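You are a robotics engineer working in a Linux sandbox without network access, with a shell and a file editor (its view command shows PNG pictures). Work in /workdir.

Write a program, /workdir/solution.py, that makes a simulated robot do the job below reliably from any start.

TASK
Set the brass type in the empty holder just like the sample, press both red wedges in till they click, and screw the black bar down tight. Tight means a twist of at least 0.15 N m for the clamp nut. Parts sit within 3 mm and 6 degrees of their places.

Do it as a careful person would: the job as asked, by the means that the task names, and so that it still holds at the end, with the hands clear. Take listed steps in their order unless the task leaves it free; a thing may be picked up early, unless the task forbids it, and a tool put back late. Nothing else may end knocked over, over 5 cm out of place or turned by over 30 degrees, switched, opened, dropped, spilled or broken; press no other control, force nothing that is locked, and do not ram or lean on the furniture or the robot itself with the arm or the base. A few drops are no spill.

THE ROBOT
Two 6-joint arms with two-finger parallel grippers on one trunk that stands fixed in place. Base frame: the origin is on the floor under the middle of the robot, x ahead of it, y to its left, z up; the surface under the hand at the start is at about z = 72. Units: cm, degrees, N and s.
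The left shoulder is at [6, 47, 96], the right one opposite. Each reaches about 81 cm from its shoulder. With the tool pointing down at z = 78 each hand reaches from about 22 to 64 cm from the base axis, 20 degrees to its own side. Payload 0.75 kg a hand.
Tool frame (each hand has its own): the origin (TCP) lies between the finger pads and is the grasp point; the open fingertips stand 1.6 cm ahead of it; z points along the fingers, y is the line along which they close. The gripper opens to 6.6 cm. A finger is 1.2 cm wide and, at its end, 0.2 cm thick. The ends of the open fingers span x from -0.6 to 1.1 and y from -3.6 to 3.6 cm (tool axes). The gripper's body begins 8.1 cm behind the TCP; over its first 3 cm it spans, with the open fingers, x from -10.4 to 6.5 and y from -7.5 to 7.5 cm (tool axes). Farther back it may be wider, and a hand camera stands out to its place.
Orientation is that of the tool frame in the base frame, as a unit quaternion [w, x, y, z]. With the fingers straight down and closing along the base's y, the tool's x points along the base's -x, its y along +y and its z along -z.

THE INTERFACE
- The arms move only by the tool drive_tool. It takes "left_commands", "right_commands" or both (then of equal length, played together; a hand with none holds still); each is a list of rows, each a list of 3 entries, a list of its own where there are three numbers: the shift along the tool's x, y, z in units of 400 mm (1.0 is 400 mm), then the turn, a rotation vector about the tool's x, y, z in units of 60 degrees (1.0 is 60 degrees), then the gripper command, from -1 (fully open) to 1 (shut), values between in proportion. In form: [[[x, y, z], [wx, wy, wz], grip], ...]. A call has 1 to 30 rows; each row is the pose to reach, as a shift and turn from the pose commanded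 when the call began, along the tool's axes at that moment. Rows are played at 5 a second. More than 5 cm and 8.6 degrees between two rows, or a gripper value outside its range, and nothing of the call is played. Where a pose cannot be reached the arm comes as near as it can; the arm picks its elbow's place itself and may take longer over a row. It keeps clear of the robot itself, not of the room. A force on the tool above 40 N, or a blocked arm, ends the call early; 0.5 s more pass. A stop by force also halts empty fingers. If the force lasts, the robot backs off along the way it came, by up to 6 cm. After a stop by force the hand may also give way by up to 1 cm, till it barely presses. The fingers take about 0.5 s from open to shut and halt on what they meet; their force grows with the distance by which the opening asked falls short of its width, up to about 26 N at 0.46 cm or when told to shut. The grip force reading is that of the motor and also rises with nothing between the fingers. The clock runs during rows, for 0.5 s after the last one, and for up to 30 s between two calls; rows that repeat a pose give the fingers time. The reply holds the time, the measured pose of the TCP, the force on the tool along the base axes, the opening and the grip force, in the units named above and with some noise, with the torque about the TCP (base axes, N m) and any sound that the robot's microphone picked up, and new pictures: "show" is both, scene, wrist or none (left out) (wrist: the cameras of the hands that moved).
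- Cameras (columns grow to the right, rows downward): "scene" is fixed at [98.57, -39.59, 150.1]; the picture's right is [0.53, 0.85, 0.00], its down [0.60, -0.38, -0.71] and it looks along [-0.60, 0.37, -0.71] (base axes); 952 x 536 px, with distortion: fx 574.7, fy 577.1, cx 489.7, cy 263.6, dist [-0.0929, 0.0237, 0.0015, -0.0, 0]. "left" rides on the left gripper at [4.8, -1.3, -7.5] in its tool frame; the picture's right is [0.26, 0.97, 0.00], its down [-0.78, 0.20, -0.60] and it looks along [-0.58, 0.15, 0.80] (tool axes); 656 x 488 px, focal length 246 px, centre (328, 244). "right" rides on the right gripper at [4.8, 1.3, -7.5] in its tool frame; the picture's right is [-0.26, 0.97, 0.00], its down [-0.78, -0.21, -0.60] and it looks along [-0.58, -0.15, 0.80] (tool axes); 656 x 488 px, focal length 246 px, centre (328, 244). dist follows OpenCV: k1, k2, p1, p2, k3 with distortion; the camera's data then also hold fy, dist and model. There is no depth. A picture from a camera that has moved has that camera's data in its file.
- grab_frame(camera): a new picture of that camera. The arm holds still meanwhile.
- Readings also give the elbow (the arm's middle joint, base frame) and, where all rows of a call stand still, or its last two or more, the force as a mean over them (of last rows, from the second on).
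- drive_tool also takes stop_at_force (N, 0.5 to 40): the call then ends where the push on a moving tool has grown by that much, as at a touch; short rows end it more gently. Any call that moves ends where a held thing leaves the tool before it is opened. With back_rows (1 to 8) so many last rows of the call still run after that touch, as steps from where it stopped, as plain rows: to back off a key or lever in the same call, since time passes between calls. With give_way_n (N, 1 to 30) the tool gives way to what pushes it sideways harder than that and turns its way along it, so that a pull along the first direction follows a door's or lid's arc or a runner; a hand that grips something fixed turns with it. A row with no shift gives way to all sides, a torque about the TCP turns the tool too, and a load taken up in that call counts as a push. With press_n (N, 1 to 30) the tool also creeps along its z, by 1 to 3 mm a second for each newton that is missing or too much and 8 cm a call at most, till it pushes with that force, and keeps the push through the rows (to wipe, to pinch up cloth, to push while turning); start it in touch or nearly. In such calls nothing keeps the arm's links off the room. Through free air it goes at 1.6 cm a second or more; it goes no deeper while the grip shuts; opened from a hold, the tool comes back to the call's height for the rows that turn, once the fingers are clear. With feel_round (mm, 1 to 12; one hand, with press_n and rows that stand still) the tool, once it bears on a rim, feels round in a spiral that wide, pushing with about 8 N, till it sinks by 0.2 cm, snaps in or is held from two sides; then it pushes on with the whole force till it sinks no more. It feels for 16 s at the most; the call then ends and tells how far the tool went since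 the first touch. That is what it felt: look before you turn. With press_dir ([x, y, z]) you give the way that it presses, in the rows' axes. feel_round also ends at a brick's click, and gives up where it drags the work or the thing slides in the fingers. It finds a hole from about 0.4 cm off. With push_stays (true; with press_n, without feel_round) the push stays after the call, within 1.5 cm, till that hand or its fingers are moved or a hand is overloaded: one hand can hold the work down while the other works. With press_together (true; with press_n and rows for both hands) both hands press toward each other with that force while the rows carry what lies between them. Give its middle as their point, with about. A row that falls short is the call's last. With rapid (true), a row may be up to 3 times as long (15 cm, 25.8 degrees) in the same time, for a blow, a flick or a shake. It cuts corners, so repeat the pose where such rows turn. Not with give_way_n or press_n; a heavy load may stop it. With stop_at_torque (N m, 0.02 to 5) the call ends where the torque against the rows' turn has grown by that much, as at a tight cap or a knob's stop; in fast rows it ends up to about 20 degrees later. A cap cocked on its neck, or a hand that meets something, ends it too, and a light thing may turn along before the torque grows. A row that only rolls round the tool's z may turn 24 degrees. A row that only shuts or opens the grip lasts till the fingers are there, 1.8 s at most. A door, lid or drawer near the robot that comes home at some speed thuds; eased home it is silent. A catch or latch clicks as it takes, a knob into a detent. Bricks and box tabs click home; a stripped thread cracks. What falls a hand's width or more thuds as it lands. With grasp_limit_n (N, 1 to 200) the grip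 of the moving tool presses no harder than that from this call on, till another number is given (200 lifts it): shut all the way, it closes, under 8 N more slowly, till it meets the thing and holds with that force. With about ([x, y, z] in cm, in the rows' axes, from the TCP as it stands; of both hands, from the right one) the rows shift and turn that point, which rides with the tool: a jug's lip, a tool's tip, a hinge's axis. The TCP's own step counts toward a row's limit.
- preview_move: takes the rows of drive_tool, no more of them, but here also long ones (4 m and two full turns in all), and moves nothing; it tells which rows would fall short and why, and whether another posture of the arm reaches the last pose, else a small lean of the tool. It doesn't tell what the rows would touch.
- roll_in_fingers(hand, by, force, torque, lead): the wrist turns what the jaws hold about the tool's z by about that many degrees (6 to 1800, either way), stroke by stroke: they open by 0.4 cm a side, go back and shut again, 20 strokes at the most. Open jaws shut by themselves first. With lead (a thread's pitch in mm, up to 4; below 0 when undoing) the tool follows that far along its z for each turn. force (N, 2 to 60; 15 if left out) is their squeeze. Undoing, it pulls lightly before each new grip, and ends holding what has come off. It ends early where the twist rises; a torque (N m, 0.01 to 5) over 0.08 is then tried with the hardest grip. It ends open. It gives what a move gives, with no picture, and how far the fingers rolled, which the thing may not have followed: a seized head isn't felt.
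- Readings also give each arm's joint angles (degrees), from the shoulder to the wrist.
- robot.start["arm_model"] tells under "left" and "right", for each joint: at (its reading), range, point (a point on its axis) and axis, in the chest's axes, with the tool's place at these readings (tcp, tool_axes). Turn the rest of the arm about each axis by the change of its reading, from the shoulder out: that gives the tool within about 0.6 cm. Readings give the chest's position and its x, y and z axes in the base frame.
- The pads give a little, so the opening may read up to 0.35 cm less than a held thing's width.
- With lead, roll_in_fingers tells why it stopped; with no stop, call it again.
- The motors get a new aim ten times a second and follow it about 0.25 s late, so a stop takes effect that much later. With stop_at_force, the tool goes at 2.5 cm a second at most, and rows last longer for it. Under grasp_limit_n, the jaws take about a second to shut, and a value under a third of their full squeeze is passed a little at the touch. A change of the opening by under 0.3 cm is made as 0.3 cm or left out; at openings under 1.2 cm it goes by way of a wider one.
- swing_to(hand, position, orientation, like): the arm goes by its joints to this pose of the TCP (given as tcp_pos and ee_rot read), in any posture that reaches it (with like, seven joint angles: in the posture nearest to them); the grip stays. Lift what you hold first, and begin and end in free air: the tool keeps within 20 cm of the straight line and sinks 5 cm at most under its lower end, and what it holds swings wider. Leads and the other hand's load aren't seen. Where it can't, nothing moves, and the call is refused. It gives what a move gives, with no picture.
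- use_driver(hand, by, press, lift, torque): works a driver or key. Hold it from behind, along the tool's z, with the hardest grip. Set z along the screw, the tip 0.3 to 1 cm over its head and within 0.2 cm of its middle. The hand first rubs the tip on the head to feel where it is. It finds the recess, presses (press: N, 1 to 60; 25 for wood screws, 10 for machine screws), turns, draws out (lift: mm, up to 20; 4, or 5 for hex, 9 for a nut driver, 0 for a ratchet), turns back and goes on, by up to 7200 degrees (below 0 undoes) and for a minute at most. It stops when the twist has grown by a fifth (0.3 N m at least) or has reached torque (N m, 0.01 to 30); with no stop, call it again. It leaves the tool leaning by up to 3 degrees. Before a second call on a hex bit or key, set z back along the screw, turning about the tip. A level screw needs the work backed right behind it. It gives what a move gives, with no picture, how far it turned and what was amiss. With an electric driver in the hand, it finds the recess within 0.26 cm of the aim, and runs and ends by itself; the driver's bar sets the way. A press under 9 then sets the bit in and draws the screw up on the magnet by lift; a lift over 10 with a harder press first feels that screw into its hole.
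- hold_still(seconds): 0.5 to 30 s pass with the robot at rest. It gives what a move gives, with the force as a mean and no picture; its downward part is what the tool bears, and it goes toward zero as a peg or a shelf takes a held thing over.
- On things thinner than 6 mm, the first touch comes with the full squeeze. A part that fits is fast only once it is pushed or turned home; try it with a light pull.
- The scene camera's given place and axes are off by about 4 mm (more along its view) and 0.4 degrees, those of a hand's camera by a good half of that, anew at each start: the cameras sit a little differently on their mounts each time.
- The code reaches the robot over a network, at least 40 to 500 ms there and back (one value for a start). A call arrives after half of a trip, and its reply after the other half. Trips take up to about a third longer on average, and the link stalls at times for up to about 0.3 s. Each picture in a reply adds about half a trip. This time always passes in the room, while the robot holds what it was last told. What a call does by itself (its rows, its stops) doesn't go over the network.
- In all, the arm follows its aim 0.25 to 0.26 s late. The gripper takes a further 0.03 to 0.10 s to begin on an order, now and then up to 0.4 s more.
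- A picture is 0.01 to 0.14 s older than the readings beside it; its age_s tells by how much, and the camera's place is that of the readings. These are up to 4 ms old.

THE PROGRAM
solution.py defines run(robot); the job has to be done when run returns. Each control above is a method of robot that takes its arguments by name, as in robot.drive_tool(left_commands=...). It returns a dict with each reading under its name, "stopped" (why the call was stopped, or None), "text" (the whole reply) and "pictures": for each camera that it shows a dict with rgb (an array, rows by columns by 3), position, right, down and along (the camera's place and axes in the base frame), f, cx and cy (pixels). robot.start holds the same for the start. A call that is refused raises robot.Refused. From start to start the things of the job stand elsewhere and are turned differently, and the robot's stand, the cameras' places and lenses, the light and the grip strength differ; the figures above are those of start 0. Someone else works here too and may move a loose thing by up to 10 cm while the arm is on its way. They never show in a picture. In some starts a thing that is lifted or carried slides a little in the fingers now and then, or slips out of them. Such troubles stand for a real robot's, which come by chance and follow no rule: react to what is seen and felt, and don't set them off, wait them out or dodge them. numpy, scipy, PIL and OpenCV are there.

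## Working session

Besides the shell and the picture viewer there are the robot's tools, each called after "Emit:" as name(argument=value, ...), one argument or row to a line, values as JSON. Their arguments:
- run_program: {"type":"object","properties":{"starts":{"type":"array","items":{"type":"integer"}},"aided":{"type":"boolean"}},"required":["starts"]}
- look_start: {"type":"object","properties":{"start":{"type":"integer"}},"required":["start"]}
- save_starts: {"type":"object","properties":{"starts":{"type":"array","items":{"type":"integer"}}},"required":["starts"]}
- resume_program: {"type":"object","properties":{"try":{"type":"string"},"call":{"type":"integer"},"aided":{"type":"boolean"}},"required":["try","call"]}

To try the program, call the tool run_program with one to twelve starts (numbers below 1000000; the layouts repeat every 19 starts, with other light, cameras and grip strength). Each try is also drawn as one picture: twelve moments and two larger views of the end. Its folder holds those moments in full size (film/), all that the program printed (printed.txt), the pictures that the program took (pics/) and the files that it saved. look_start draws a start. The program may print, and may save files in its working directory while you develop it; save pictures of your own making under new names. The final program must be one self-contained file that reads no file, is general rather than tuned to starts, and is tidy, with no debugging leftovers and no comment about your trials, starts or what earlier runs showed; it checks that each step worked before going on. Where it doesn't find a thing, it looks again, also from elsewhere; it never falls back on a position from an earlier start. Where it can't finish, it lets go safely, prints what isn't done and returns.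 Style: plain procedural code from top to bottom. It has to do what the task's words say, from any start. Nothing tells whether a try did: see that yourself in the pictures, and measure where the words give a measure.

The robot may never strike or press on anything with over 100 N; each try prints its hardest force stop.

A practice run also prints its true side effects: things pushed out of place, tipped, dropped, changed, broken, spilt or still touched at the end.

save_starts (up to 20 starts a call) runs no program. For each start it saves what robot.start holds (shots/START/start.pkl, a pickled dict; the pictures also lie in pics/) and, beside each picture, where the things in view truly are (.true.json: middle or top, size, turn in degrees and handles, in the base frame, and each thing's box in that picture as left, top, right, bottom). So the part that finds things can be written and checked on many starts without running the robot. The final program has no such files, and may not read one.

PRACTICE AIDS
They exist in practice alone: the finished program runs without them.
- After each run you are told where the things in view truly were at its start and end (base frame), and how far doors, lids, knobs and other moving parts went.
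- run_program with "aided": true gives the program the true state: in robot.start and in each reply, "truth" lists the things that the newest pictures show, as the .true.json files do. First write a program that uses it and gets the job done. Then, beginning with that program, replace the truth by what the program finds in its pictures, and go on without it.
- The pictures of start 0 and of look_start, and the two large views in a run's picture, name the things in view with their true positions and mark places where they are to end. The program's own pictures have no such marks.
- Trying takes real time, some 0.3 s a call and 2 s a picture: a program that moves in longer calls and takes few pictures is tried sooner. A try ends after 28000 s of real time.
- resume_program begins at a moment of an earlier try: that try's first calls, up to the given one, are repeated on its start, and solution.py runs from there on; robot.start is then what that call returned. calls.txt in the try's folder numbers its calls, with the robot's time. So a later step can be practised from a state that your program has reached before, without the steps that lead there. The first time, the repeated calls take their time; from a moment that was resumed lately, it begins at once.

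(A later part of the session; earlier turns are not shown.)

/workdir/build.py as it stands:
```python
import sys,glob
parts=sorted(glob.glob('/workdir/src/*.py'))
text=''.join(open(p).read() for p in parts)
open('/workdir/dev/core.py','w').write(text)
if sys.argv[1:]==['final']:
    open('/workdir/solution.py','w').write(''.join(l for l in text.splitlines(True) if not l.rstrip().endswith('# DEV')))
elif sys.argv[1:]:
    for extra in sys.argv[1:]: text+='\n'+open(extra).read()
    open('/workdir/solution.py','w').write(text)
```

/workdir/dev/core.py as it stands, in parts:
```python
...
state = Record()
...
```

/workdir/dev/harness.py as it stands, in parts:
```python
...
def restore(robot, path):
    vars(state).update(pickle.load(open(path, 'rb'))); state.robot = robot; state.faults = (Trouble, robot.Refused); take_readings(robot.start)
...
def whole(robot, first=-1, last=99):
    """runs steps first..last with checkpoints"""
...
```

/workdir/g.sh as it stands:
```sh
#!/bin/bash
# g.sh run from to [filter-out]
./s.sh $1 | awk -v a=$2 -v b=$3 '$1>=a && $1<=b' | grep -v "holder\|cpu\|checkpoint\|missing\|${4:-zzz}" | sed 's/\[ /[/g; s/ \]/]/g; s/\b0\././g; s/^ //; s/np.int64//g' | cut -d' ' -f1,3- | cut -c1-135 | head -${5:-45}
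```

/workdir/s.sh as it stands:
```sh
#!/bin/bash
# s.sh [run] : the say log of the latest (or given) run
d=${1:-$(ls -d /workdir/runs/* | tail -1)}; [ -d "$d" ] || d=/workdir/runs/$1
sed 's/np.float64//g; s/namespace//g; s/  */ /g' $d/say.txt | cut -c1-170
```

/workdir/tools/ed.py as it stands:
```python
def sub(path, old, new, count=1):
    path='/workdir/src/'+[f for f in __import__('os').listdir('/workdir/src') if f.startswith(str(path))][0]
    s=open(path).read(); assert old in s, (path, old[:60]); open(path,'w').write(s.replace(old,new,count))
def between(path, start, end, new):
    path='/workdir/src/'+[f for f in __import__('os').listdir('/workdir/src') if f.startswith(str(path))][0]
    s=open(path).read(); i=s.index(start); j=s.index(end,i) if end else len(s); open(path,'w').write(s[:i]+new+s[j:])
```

```bash
cd /workdir && grep -n "def choose_way" -A24 src/80*; sed -n '/^def ways_for_type/,/^# -* the wedges/p' src/80* | head -150; cat dev/harness.py | head -90; cat dev/full.py
```

```text
80:def choose_way(part, ways_for, first_pose):
81-    """Carries a part over the start of its best way, looks how it is held, and chooses the way anew."""
82-    ways, costs = ways_for(part.hand, part.grasp[None], np.array([part.width]), obstacles())
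83-    way = ways[costs.argmin()]
84-    hover(part.hand, first_pose(way) @ part.grasp)
85-    see_in_hand(part, over_holder=True)
86-    ways, costs = ways_for(part.hand, part.grasp[None], np.array([part.width]), obstacles())
87-    say('way', costs.argmin(), way if isinstance(way, Record) else gap(np.eye(4), ways[costs.argmin()]), float(costs.min()))  # DEV
88-    return ways[costs.argmin()] if np.isfinite(costs.min()) else way
89-
90-
91-def reads_right(part):
92-    """Tells, from up to three sides, whether a letter in its row is the way round that is thought. If not, that is noted."""
93-    views, margin = [], 0.
94-    while len(views) < 3 and -.07 < margin < .04:
95-        views.append(look_closely(middle(part) + (0, 0, 1), views, obstacles(part)))
96-        as_thought, turned = fit_both_ways(views[-1], part.kind, part.pose, obstacles(part))
97-        margin += np.clip(as_thought.match - turned.match, -.05, .05) * (max(as_thought.match, turned.match) > .8)
98-        say('reads', as_thought.match, turned.match)  # DEV
99-    if margin < -.02:
100-        part.pose = part.pose @ turn(2, 180)
101-    return margin >= -.02
102-
103-
104-def inspect_type(slot, part, hand):

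# ================= dev harness
import pickle, time, traceback, os, sys
LOG = []
class Spy:
    def __init__(self, robot):
        self.r = robot; self.start = robot.start; self.Refused = robot.Refused; self.n = 0; self.tag = ''
    def __getattr__(self, name):
        def call(**kw):
            r = getattr(self.r, name)(**kw); self.n += 1
            e = {k: v for k, v in r.items() if k != 'pictures'}
            e['pictures'] = {c: {k: (cv2.imencode('.png', v, [cv2.IMWRITE_PNG_COMPRESSION, 1])[1] if k == 'rgb' else v) for k, v in p.items()} for c, p in (r.get('pictures') or {}).items()}
            e.update(name=name, n=self.n, tag=self.tag, kw={k: v for k, v in kw.items() if not k.endswith('commands')},
                     moved=[k[:-9] for k in kw if k.endswith('commands')], rows=max([len(v) for k, v in kw.items() if k.endswith('commands')] + [0]),
                     aim0=dict(state.aim), values=state.values.copy(), load=dict(state.load), asked=dict(state.asked))
            if LOG: LOG[-1]['aim'] = dict(state.aim)
            LOG.append(e); return r
        return call
def say(*a):
    with open('say.txt', 'a') as f: print('%4d %6.1f' % (state.robot.n, state.reply['clock']), *[np.round(x, 2) if isinstance(x, (np.ndarray, float)) else x for x in a], file=f)
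def dump():
    if LOG: LOG[-1]['aim'] = dict(state.aim)
    keep = {k: v for k, v in vars(state).items() if k not in ('robot', 'faults')}
    pickle.dump((LOG, keep), open('log.pkl', 'wb'))
def checkpoint(name):
    keep = {k: v for k, v in vars(state).items() if k not in ('robot', 'faults')}
    pickle.dump(keep, open('cp_%s.pkl' % name, 'wb')); say('checkpoint', name)
def restore(robot, path):
    vars(state).update(pickle.load(open(path, 'rb'))); state.robot = robot; state.faults = (Trouble, robot.Refused); take_readings(robot.start)
job_run = run
def run(robot):
    np.set_printoptions(linewidth=200, suppress=True)
    try: main(Spy(robot))
    except Exception:
        print(traceback.format_exc()[-900:])
    finally: dump()
def truth_of(name):
    r = state.robot.grab_frame(camera='scene')
    return [(t['centre'], t['yaw'], t['tilt']) for t in r.get('truth', []) if name in t['name']]
def heard():
    t = state.reply['text']; return t[t.index('heard'):][:40].split('\n')[0] if 'heard' in t else ''
def rel(name):
    r = state.robot.grab_frame(camera='scene')
    return ' '.join('%s y%d t%d' % (t['centre'], t['yaw'], t['tilt']) for t in r.get('truth', []) if name in t['name'])
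def felt(hand):
    r = state.reply; return np.array(r.get(hand + '_mean force', r[hand + '_ft_force'])), np.array(r[hand + '_wrist_torque'])
def whole(robot, first=-1, last=99):
    """runs steps first..last with checkpoints"""
    for i, (name, step) in enumerate(job_steps(), -1):
        if first <= i <= last:
            checkpoint('s%d' % i); say('STEP', i, name); t0 = time.process_time()
            try: attempt(step)
            except state.faults as t:
                print('FAILED', i, name, t); break
            say('cpu', time.process_time() - t0)
    checkpoint('end'); attempt(clear_hands); print('clock', state.reply['clock'])
def probe(nut):
    if 'truth' not in state.robot.start: return ''
    r = state.robot.grab_frame(camera='scene')
    t = [t for t in r.get('truth', []) if 'nut' in t['name'] and t['centre'][2] > 74.5]
    t.sort(key=lambda t: t['centre'][1] * np.sign(nut.pose[1, 3]))
    return (t[-1]['yaw'], t[-1]['centre'][2]) if t else None
def main(robot):
    state.robot = robot
    begin(robot)
    whole(robot)
```

```bash
cd /workdir && grep -h " way .* inf$" runs/06[59]_*/say.txt runs/07[234]_*/say.txt | wc -l; for f in runs/06[59]_*/say.txt runs/07[234]_*/say.txt; do grep " way .* inf$" $f | sed "s|^|$(echo $f | cut -c6-18) |" | cut -c1-120; done
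```

```text
14
065_start1029   49  137.3 way 0 namespace(yaw=np.float64(-90.0), lean=-16, start=np.float64(-5.3100000000000005), rest=n
069_start1042  100  241.7 way 0 namespace(yaw=np.float64(-90.0), lean=-16, start=np.float64(-0.5629246835757857), rest=n
069_start1044  120  278.1 way 0 namespace(yaw=np.float64(-90.0), lean=-24, start=np.float64(0.42738497345121773), rest=n
069_start1058  139  375.9 way 0 namespace(yaw=np.float64(-90.0), lean=-24, start=np.float64(0.551738526394734), rest=np.
072_start3005   39  107.1 way 0 namespace(yaw=np.float64(-90.0), lean=-16, start=np.float64(-5.3100000000000005), rest=n
072_start3006  201  439.1 way 0 namespace(yaw=np.float64(-90.0), lean=-16, start=np.float64(-0.2511182588316544), rest=n
073_start3019   92  201.0 way 0 namespace(yaw=np.float64(-90.0), lean=-16, start=np.float64(-0.7315986527885505), rest=n
073_start3024  170  366.2 way 0 namespace(yaw=np.float64(-90.0), lean=-24, start=np.float64(2.2977551184370646), rest=np
074_start3025  169  359.3 way 0 namespace(yaw=np.float64(-90.0), lean=-16, start=np.float64(-0.2321642506137872), rest=n
074_start3039  141  368.3 way 0 namespace(yaw=np.float64(-90.0), lean=-24, start=np.float64(0.32412211686050296), rest=n
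074_start3039  159  403.9 way 0 namespace(yaw=np.float64(-90.0), lean=-24, start=np.float64(0.32412211686050296), rest=n
074_start3039  254  650.4 way 0 namespace(yaw=np.float64(-90.0), lean=-24, start=np.float64(0.3342899479892546), rest=np
074_start3039  360  915.9 way 0 namespace(yaw=np.float64(-90.0), lean=-24, start=np.float64(0.3297076031151279), rest=np
074_start3039  391  980.4 way 0 namespace(yaw=np.float64(-90.0), lean=-24, start=np.float64(0.3297076031151279), rest=np
```

```bash
cd /workdir && sed -n '28,79p;104,185p' src/80*; ./g.sh 074_start3039 300 560 "settled\|rows in\|inspected\|slid" 50
```

```text
            find.pose = inverse(state.sample) @ find.pose
        finds.sort(key=lambda find: find.pose[1, 3])
        for row_x in rows:
            row = [find for find in finds if abs(find.pose[0, 3] - row_x) < 2 and find.match > .8]
            rows[row_x] = row_slots(row, row_x) or rows[row_x]
        if all(rows.values()):
            return rows[ROW_X] + rows[-ROW_X]
    raise Trouble("the sample could not be read")


def leaning(slot, lean, y, inward=0., lift=0., yaw=None):
    """A type's pose in its channel, tipped over one edge of its foot, which lies by the wall."""
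    side = np.sign(lean) or 1
    edge = shift(slot.x + side * (CHANNEL_HALF - .06 - FOOT_TOP * np.sin(np.radians(abs(lean))) - inward), y, FLOOR + lift)
    return edge @ turn(1, lean) @ shift(-side * FOOT_HALF) @ turn(2, slot.yaw if yaw is None else yaw)


def slimmed(boxes, x):
    """Obstacles, with the types in one row made thinner: fingers may brush along these."""
    return [(pose, half - (0, .2 * (abs(pose[0, 3] - x) < .5 and pose[2, 3] > RIM), 0)) for pose, half in boxes]


def row_slack(x):
    """How far the last type in a row stands short of its place."""
    slots = [slot for slot in state.slots if slot.x == x and slot.part]
    return max(slots[-1].part.pose[1, 3] - slots[-1].y, 0) if slots else 0.


def ways_into_row(slot, hand, tools, widths, boxes):
    """Ways to bring a type into its row, and what each costs with each grasp.

    Held across the row, a type is slid home in the hand. Otherwise it is let go short of its place.
    """
    across, along = abs(tools[:, 1, 1]) > .95, abs(tools[:, 0, 1]) > .95
    free = slot.y + row_slack(slot.x)
    room = CHANNEL_END - .15 - free - WIDTH[slot.kind] / 2
    ways, costs = [], []
    for yaw, lean, ahead in itertools.product((slot.yaw, -slot.yaw)[:1 + (slot.kind == "flower")], (-16, -24, 16), (.6, 1.3)):
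        start = free + min(ahead, room)
        entry = pose_costs(hand, leaning(slot, lean, start, .6, .3, yaw) @ tools, widths, boxes) + ahead
        for rest, short in itertools.product(np.sign(lean) * np.array([0, 5, 9]), (0, start - slot.y)):
            some = np.flatnonzero(np.isfinite(entry) & (across | (short > 0)))
            some = some[joint_room(joints_for(hand, leaning(slot, rest, start, yaw=yaw) @ tools[some])) > 1]
            last = leaning(slot, rest, slot.y + short, yaw=yaw) @ tools[some]
            leaving = pose_costs(hand, last, widths[some] + .5 * (short > 0), boxes if short else slimmed(boxes, slot.x), 0)
            cost = np.full(len(tools), np.inf)
            cost[some] = (entry[some] + leaving) / 2 + abs(rest) / 8 + 3 * (short > 0) + 5 * along[some]
            ways.append(Record(yaw=yaw, lean=lean, start=start, rest=rest, short=short))
            costs.append(cost)
    return ways, np.array(costs)


def inspect_type(slot, part, hand):
    """Makes sure that a type stands flat in its channel, the right way round, and notes where."""
    y, yaw = part.pose[1, 3], 90 * np.sign(part.pose[1, 0])
    seats = [leaning(slot, 0, y + step, .06, yaw=yaw) for step in (0, .5, -.5, 1., 1.6)]
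    mishaps = [leaning(slot, lean, y + step, .3, yaw=yaw) for lean in (-14, 14) for step in (0, .6)]
    mishaps += [seats[0] @ turn(2, 180)] * (part.kind not in ("flower", "S"))
    mishaps += [shift(x, 0, RIM - FLOOR) @ seats[0] for x in (-.4, .4)]
    part.placed = inspect(part, hand, seats, (.06, .4, .03, .5, .5, 1.2), mishaps) and (part.kind != "S" or reads_right(part))
    slot.part = part if part.placed else None
    if not part.placed:
        raise Trouble("the " + part.kind + " does not stand in its row as it should")
    part.pose = leaning(slot, 0, part.pose[1, 3], yaw=yaw)


def check_rows():
    """Looks whether the types that were set still stand in their rows; any that does not is to be set anew."""
    slots = [slot for slot in state.slots if slot.part]
    for _ in range(2):
        if slots:
            view = look(np.array([carry(slot.part.pose, (0, 0, GLYPH_TOP)) for slot in slots]), np.ones(len(slots)), 19)[0]
            sight_holder(view, (0, 0, RIM))
            for find in spot_faces(view, list(GLYPHS), FLOOR, (-6, 6, -10, 10)):
                slots = [slot for slot in slots if slot.kind != find.kind or size(middle(slot.part) - middle(find)) > .5]
    say('rows in doubt', *[slot.kind for slot in slots])  # DEV
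    for slot in slots:
        inspect_type(slot, slot.part, look(middle(slot.part)[None], np.ones(1), 16)[0].hand)


def fill_rows(count):
    """Makes sure that the first so many places are filled."""
    if state.rows_in_doubt:
        check_rows()
    state.rows_in_doubt = True
    for slot in state.slots[:count]:
        if not slot.part or slot is state.slots[count - 1]:
            set_type(slot)
    state.rows_in_doubt = False


def set_type(slot):
    ways_for = functools.partial(ways_into_row, slot)
    if not slot.part:
        part = fetch(slot.kind, lambda *grasp: ways_for(*grasp)[1].min(0))
        hand = part.hand
        way = choose_way(part, ways_for, lambda way: leaning(slot, way.lean, way.start, .6, .35, way.yaw))
        side = np.sign(way.lean)
        entry = leaning(slot, way.lean, way.start, .6, .35, way.yaw) @ part.grasp
        move(hand, [shift(z=2.) @ entry, entry])
        poses = [leaning(slot, way.lean, way.start, 0, .3, way.yaw), leaning(slot, way.lean, way.start, yaw=way.yaw),
                 leaning(slot, way.rest, way.start, yaw=way.yaw)]
        move(hand, [pose @ part.grasp for pose in poses], 4., [(2 * side, 0, 0), (2 * side, 0, -3), (side, 0, -3)])
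        say('down', gap(poses[-1], tool_now(hand) @ inverse(part.grasp)), state.opening[hand], state.joints[hand][1])  # DEV
        last = leaning(slot, way.rest, slot.y + way.short, yaw=way.yaw)
        if not way.short:
            move(hand, [last @ part.grasp] * 2, 4., [(0, 0, 0), (0, -4, -1)], rest=2)
            say('slid', gap(last, tool_now(hand) @ inverse(part.grasp)))  # DEV
        move(hand, [tool_now(hand)], 4., [(0, 0, -.5) if way.short else (0, -1, -.5)], rest=0)
        let_go(part, .6 if way.short else PLAY)
        part.pose = leaning(slot, 0, part.pose[1, 3], yaw=way.yaw)
        rise(hand)
        inspect_type(slot, part, hand)
    for _ in range(2):
        if row_slack(slot.x) > .35:
            hand = shove(slot.part, -90, row_slack(slot.x), 2.)
            if hand:
                inspect_type(slot, slot.part, hand)
    for other in state.slots:
        if other.part and other.x == slot.x:
            other.part.pose[1, 3] = min(other.part.pose[1, 3], other.y + row_slack(slot.x))


# ---------------------------------------------------------------- the wedges

WEDGE_Y, WEDGE_PLAY = CHANNEL_END - .84, (.2, .1, .08, 2, 2, 4)


def ways_for_wedge(x, hand, tools, widths, boxes):
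    """Poses in which a wedge, held across the row, is let go in its gap, and what each costs with each grasp."""
    boxes = boxes + [box(shift(x, WEDGE_Y - 1, FLOOR), (-1.5, -2, 1), (1.5, .15, BODY_TOP))]
    ways, costs, across = [], [], np.flatnonzero(abs(tools[:, 1, 1]) > .95)
    for yaw, lean in itertools.product((-90, 90), range(0, -31, -6)):
        ways.append(shift(x - WEDGE_HALF + lean / 200, WEDGE_Y, FLOOR + .2) @ turn(1, lean) @ shift(WEDGE_HALF) @ turn(2, yaw))
300 in hand E .49 1.92 [.01 -.06 .8 .85 -.1 -.79]
303 plan E left 9.48 [-12.97 4.3 .9 -69.28 -69.28 -69.28] tilt 45.0 w 2.0 [-13. 6. . . . 180.]
311 in hand E .5 1.92 [-.09 .01 .27 -.26 -.11 -.67]
316 plan E right 4.24 [-13.38 5.93 -. -.06 .03 178.61] tilt 30.04 w 2.0 False
325 in hand E .92 1.92 [-.01 -.02 .07 -.45 .11 -.05]
325 way 4 (yaw=(-90.0), lean=-16, start=(-1.5258778831394966), rest=(-9), short=0) 2.77
327 down [-.05 -.08 -.06 -.19 -.05 .1] 1.92 64.73
333 plan P right 13.69 [1.6 1.29 1.7 -17.39 16.91 -87.93] tilt 38.09 w 1.9 False
336 TROUBLE a pose is out of reach 
340 plan P right 15.63 [1.87 1.89 1.61 -17.01 16.96 -90.01] tilt 32.17 w 1.9 [-13. 6. . . . -75.]
350 in hand P .55 1.85 [-.06 -.06 .03 .83 .13 1.39]
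353 plan P right 5.41 [-12.98 5.96 . . . -75.] tilt 37.5 w 2.0 False
360 in hand P .75 1.92 [.1 -.01 .08 -.04 7.94 .48]
360 way 0 (yaw=(-90.0), lean=-24, start=(.3297076031151279), rest=(-9), short=0) inf
361 TROUBLE a pose is out of reach 
371 plan P right 5.43 [-13.1 6.08 . -. -. -90.] tilt 37.5 w 2.0 False
378 TROUBLE stopped in row 5 (right hand): the held thing left the tool; the commanded pose is now the measured one 
384 plan P right 5.4 [-13.17 5.78 . .06 -.01 -86.2] tilt 37.53 w 2.0 False
391 in hand P .7 1.92 [.04 -.01 .12 .11 7.86 .27]
391 way 0 (yaw=(-90.0), lean=-24, start=(.3297076031151279), rest=(-9), short=0) inf
393 down [-.1 -.14 .09 -.36 -.01 .25] 1.92 67.28
399 STEP 6 setting the S
399 plan S left 19.81 [5.58 15.01 . .22 .03 12.2] tilt 29.84 w 2.83 [-13. 6. . . . -45.]
409 in hand S .68 2.74 [-.06 -. .08 -.42 -.21 -.06]
412 plan S right 10.55 [-12.96 5.94 . . . -45.] tilt 30.0 w 2.83 False
420 in hand S .6 2.74 [.12 -.04 .15 1. 1.04 2.45]
420 way 9 (yaw=(-90.0), lean=-16, start=(2.9593044943767834), rest=(-5), short=(1.3193044943767838)) 5.74
422 down [-.17 .08 .26 -.25 .06 .25] 2.74 62.92
431 TROUBLE the S does not stand in its row as it should 
441 stray S [3.25 3.25 2.] .65 [2.78 3.16 1.55 12.22 -13.38 -92.8] -.05
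443 plan S right 12.39 [2.78 3.16 1.55 12.22 -13.38 -92.8] tilt 42.72 w 2.83 False
451 in hand S .74 2.74 [-.02 -.01 -.02 -.25 .14 -.72]
451 way 11 (yaw=(-90.0), lean=-16, start=(2.9593044943767834), rest=(-5), short=(1.3193044943767838)) 6.32
453 down [-.04 -.15 -.04 -.28 .09 -.21] 2.74 61.22
460 reads .95 .9
460 shove options 518
460 finger right 7.05 tilt 45.0 [46.62 64.68 52.09 -44.45 30.95 -131.37]
466 shoved [-.24 -.2 -.48]
473 reads .95 .89
473 STEP 7 setting the flower
473 plan flower left 10.43 [-5.74 14.73 -. .1 -.07 -46.98] tilt 37.6 w 3.2 False
481 in hand flower .71 3.11 [.05 -.01 -.06 .24 .03 .2]
481 way 9 (yaw=(-90.0), lean=-16, start=(5.210222184009268), rest=(-5), short=(1.3202221840092685)) 6.42
483 down [-.14 . -.02 .37 .04 -.21] 3.11 65.37
488 shove options 792
488 finger left 6.1 tilt 45.0 [-43.93 61.16 58.98 32.62 15.98 -88.48]
494 shoved [-.18 -.23 .28]
501 STEP 8 setting the W
501 plan W right 1.09 [-7.56 4.52 . -.03 -.09 -162.68] tilt 22.47 w 2.0 False
512 in hand W .85 1.96 [-.04 -.01 -.07 . -.07 .25]
```

```bash
cd /workdir/tools && python - <<'E'
from ed import *
sub(80,"""    return ways[costs.argmin()] if np.isfinite(costs.min()) else way
""","""    if np.isfinite(costs.min()):
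        return ways[costs.argmin()]
    state.missed.append((part.kind, part.grasp))
    return way
""")
E
cd /workdir; cat > dev/r3021.py <<'E'
def main(robot):
    restore(robot, '/workdir/runs/074_start3021/cp_s17.pkl')
    state.faults = (Trouble, robot.Refused)
    whole(robot, 17, 17)
E
grep -n "checkpoint s1[67]" runs/074_start3021/say.txt; python build.py dev/harness.py dev/r3021.py; grep "twist" runs/074_start3021/say.txt | awk '$1>700 && $1<765 {printf "%s:%s ", $1,$4}'
```

```text
271: 436  867.6 checkpoint s16
388: 601 1242.8 checkpoint s17
703:0.08 704:0.09 705:0.04 706:0.03 707:0.08 708:0.03 712:0.02 713:0.06 714:0.07 715:0.04 716:0.11 717:0.16 721:0.04 722:0.17 723:0.22 724:0.14 725:0.11 726:0.08 730:-0.0 731:0.09 732:0.2 733:0.18 734:0.05 735:0.05 739:0.08 740:0.06 741:0.22 742:0.17 743:0.07 744:0.05 748:0.13 749:0.04 750:0.18 751:0.18 752:0.16 753:0.06 757:0.11 758:0.06 759:0.19 760:0.17 761:0.13 762:0.05 
```

Emit:
resume_program(
  try="074_start3021",
  call=601,
  aided=true,
)

```text
start 3021: the program ran to its end; ended at 1600 s after 171 calls; force stops 0; side effects: none; picture: runs/075_start3021/film.png
truly, at the start (base frame, cm): letter k type middle [48.8, 33.0, 73.6], turned 175.0 degrees; letter e type middle [43.9, 7.5, 73.6], turned -46.0 degrees; letter e type middle [57.2, 16.9, 73.6], turned -118.0 degrees; letter p type middle [40.0, 40.9, 73.6], turned -3.0 degrees; letter s type middle [50.9, 22.5, 73.6], turned -107.0 degrees; flower type middle [59.9, 33.1, 73.6], turned -96.0 degrees; letter w type middle [38.0, 25.3, 73.6], turned -77.0 degrees; letter a type middle [37.9, 35.3, 73.6], turned -175.0 degrees; letter r type middle [39.3, -3.6, 73.6], turned -93.0 degrees; letter m type middle [43.1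, 33.5, 73.6], turned 43.0 degrees; flower type middle [45.6, -8.7, 73.6], turned -139.0 degrees; clamp bar middle [43.8, -34.2, 73.2], turned -87.0 degrees; red wedge middle [59.2, -3.5, 72.8], turned 127.0 degrees; clamp nut middle [48.4, -14.9, 72.7], turned 118.0 degrees; red wedge middle [38.9, 6.7, 72.8], turned -28.0 degrees; clamp nut middle [38.0, -29.5, 72.7], turned -86.0 degrees
truly, at the end (base frame, cm): letter k type middle [55.0, -6.9, 74.8], turned -90.0 degrees; letter e type middle [55.0, -4.9, 74.9], turned -90.0 degrees; letter e type middle [55.1, -3.1, 74.9], turned -90.0 degrees; letter p type middle [55.1, -1.3, 74.8], turned -90.0 degrees; letter s type middle [55.0, 0.7, 74.9], turned -90.0 degrees; flower type middle [55.1, 2.9, 74.9], turned -90.0 degrees; letter w type middle [49.9, -6.6, 74.8], turned -90.0 degrees; letter a type middle [50.0, -4.1, 74.8], turned -90.0 degrees; letter r type middle [49.9, -1.8, 74.8], turned -90.0 degrees; letter m type middle [50.0, 0.5, 74.8], turned -90.0 degrees; flower type middle [50.0, 2.9, 74.9], turned -90.0 degrees; clamp bar middle [52.5, -1.0, 75.1], turned -90.0 degrees; red wedge middle [50.0, 5.1, 74.4], turned 90.0 degrees; clamp nut middle [52.5, 9.2, 75.5], turned 145.0 degrees; red wedge middle [55.0, 5.1, 74.4], turned 89.0 degrees; clamp nut middle [52.5, -11.2, 75.5], turned 136.0 degrees
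clock 1599.7
```

```bash
cd /workdir; grep "twist\|Y0\|turned [0-9]* [0-9][0-9]\?\.\|turned [0-9]* 0\.\|stroke\|TROUBLE" runs/075_start3021/say.txt | cut -c13-100; sed -n 1,30p tools/t96.py
```

```text
stroke left 19 15.0
Y0 (176.0, 76.1)
turned 10 60.0 2.05 [ 0.09 10.13  3.58]
twist 0.02 0.0 0.05 (-127.0, 75.6)
twist 0.05 0.01 0.04 (-135.0, 75.6)
twist 0.01 -0.01 0.03 (-142.0, 75.6)
twist 0.03 0.01 0.03 (-149.0, 75.6)
twist 0.03 0.0 0.02 (-157.0, 75.6)
twist 0.04 0.01 0.03 (-164.0, 75.6)
turned 6 15.0 2.09 [ 0.03 10.21  3.5 ]
twist 0.06 0.03 0.03 (-172.0, 75.6)
twist 0.01 -0.02 0.02 (-180.0, 75.6)
twist 0.03 0.0 0.03 (173.0, 75.6)
twist 0.04 0.01 0.03 (166.0, 75.5)
twist 0.11 0.08 0.01 (158.0, 75.5)
twist 0.18 0.15 0.03 (153.0, 75.5)
turned 6 0.0 2.05 [ 0.03 10.2   3.51]
twist 0.08 0.05 0.1 (152.0, 75.5)
twist 0.08 0.05 0.18 (152.0, 75.5)
twist 0.23 0.21 0.19 (147.0, 75.5)
twist 0.17 0.14 0.17 (146.0, 75.5)
twist 0.09 0.06 0.18 (146.0, 75.5)
twist -0.01 -0.04 0.07 (146.0, 75.5)
turned 6 0.0 2.05 [ 0.07 10.2   3.38]
twist 0.16 0.13 0.2 (146.0, 75.5)
twist 0.05 0.03 0.18 (146.0, 75.5)
twist 0.13 0.1 0.17 (146.0, 75.5)
twist 0.17 0.14 0.2 (145.0, 75.5)
turned 4 0.0 2.09 [ 0.19 10.22  3.48]
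import glob,sys,re
for d in sorted(glob.glob('/workdir/runs/%s*'%sys.argv[1])):
    print('==',d[-4:]); line=''
    for l in open(d+'/say.txt'):
        w=re.sub(r'[\[\](),]',' ',l).split()
        if len(w)<3: continue
        if w[2]=='reads': line+=' reads %s/%s'%(w[3],w[4])
        if w[2] in('TROUBLE','EXPECTED'): line+=' <'+' '.join(w[2:9])+'>'
        if w[2]=='stroke': print(line); line='%s%s,%s '%(w[3][0],w[4],w[5][:4]); y0=None
        if w[2]=='Y0' and len(w)>3: y0=float(w[3])
        if w[2]=='twist':
            line+=' %d'%round(100*float(w[4]))
            if y0 is not None and len(w)>6: line+='@%d'%((y0-float(w[6])+180)%360-180)
    print(line)
```

```bash
cd /workdir && python build.py final && python tools/unused.py; wc solution.py; grep -n "DEV\|say(\|pickle\|open(\|traceback\|truth\|probe\|imwrite\|print(" solution.py | cut -c1-150; awk 'length>128' solution.py | wc -l; sed -n 1,32p solution.py; grep -n "^ *#" solution.py | grep -v -- "-----" | cut -c1-170; cp solution.py dev/final_2220.py
```

```text
unused global run
look unused {'eyes'}
make_room unused {'hand', 'widths', 'boxes'}
  2334  15563 119110 solution.py
2330:            print(f"Not done: {name} ({trouble}), and what follows it:", ", ".join(name for name, _ in steps))
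2334:        print(f"Not done: taking the hands clear ({trouble})")
0
"""Sets the brass type like the sample, wedges both rows and screws the bar down.

Lengths are in cm and angles in degrees. Poses are 4 x 4 matrices in the holder's frame: its origin
lies on the table under the holder's middle, y runs along the channels toward the wedges, z is up.
"""
import functools
import itertools
from collections import Counter
from types import SimpleNamespace as Record

import cv2
import numpy as np
from scipy.spatial.transform import Rotation

state = Record()


class Trouble(Exception):
    """A step did not work out."""


class Lost(Trouble):
    """A part is nowhere to be seen, so that trying again is of no use."""


# ---------------------------------------------------------------- poses

def frame(place=(0, 0, 0), axes=np.eye(3)):
    place, axes = np.asarray(place, float), np.asarray(axes, float)
    pose = np.zeros(np.broadcast_shapes(place.shape[:-1], axes.shape[:-2]) + (4, 4))
    pose[..., :3, :3], pose[..., :3, 3], pose[..., 3, 3] = axes, place, 1
    return pose
269:# A finger's cross-sections: height along the tool, its span in x, and its span outward from the opening.
377:# How an edge shows: as a step in a given colour, as a dark line, or as a step of any sign.
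434:# Spreads of what is unknown: the holder's place, the scene camera, and for each arm the joint
435:# offsets, the joints' flex, the camera's mount and the shoulder.
622:# A part's frame lies in the middle of its underside, as it stands in the holder. A type's x is its width.
1021:# Loose parts are sought in ZONE. The rest of the bench, behind the work and to its sides, is kept clear of.
```

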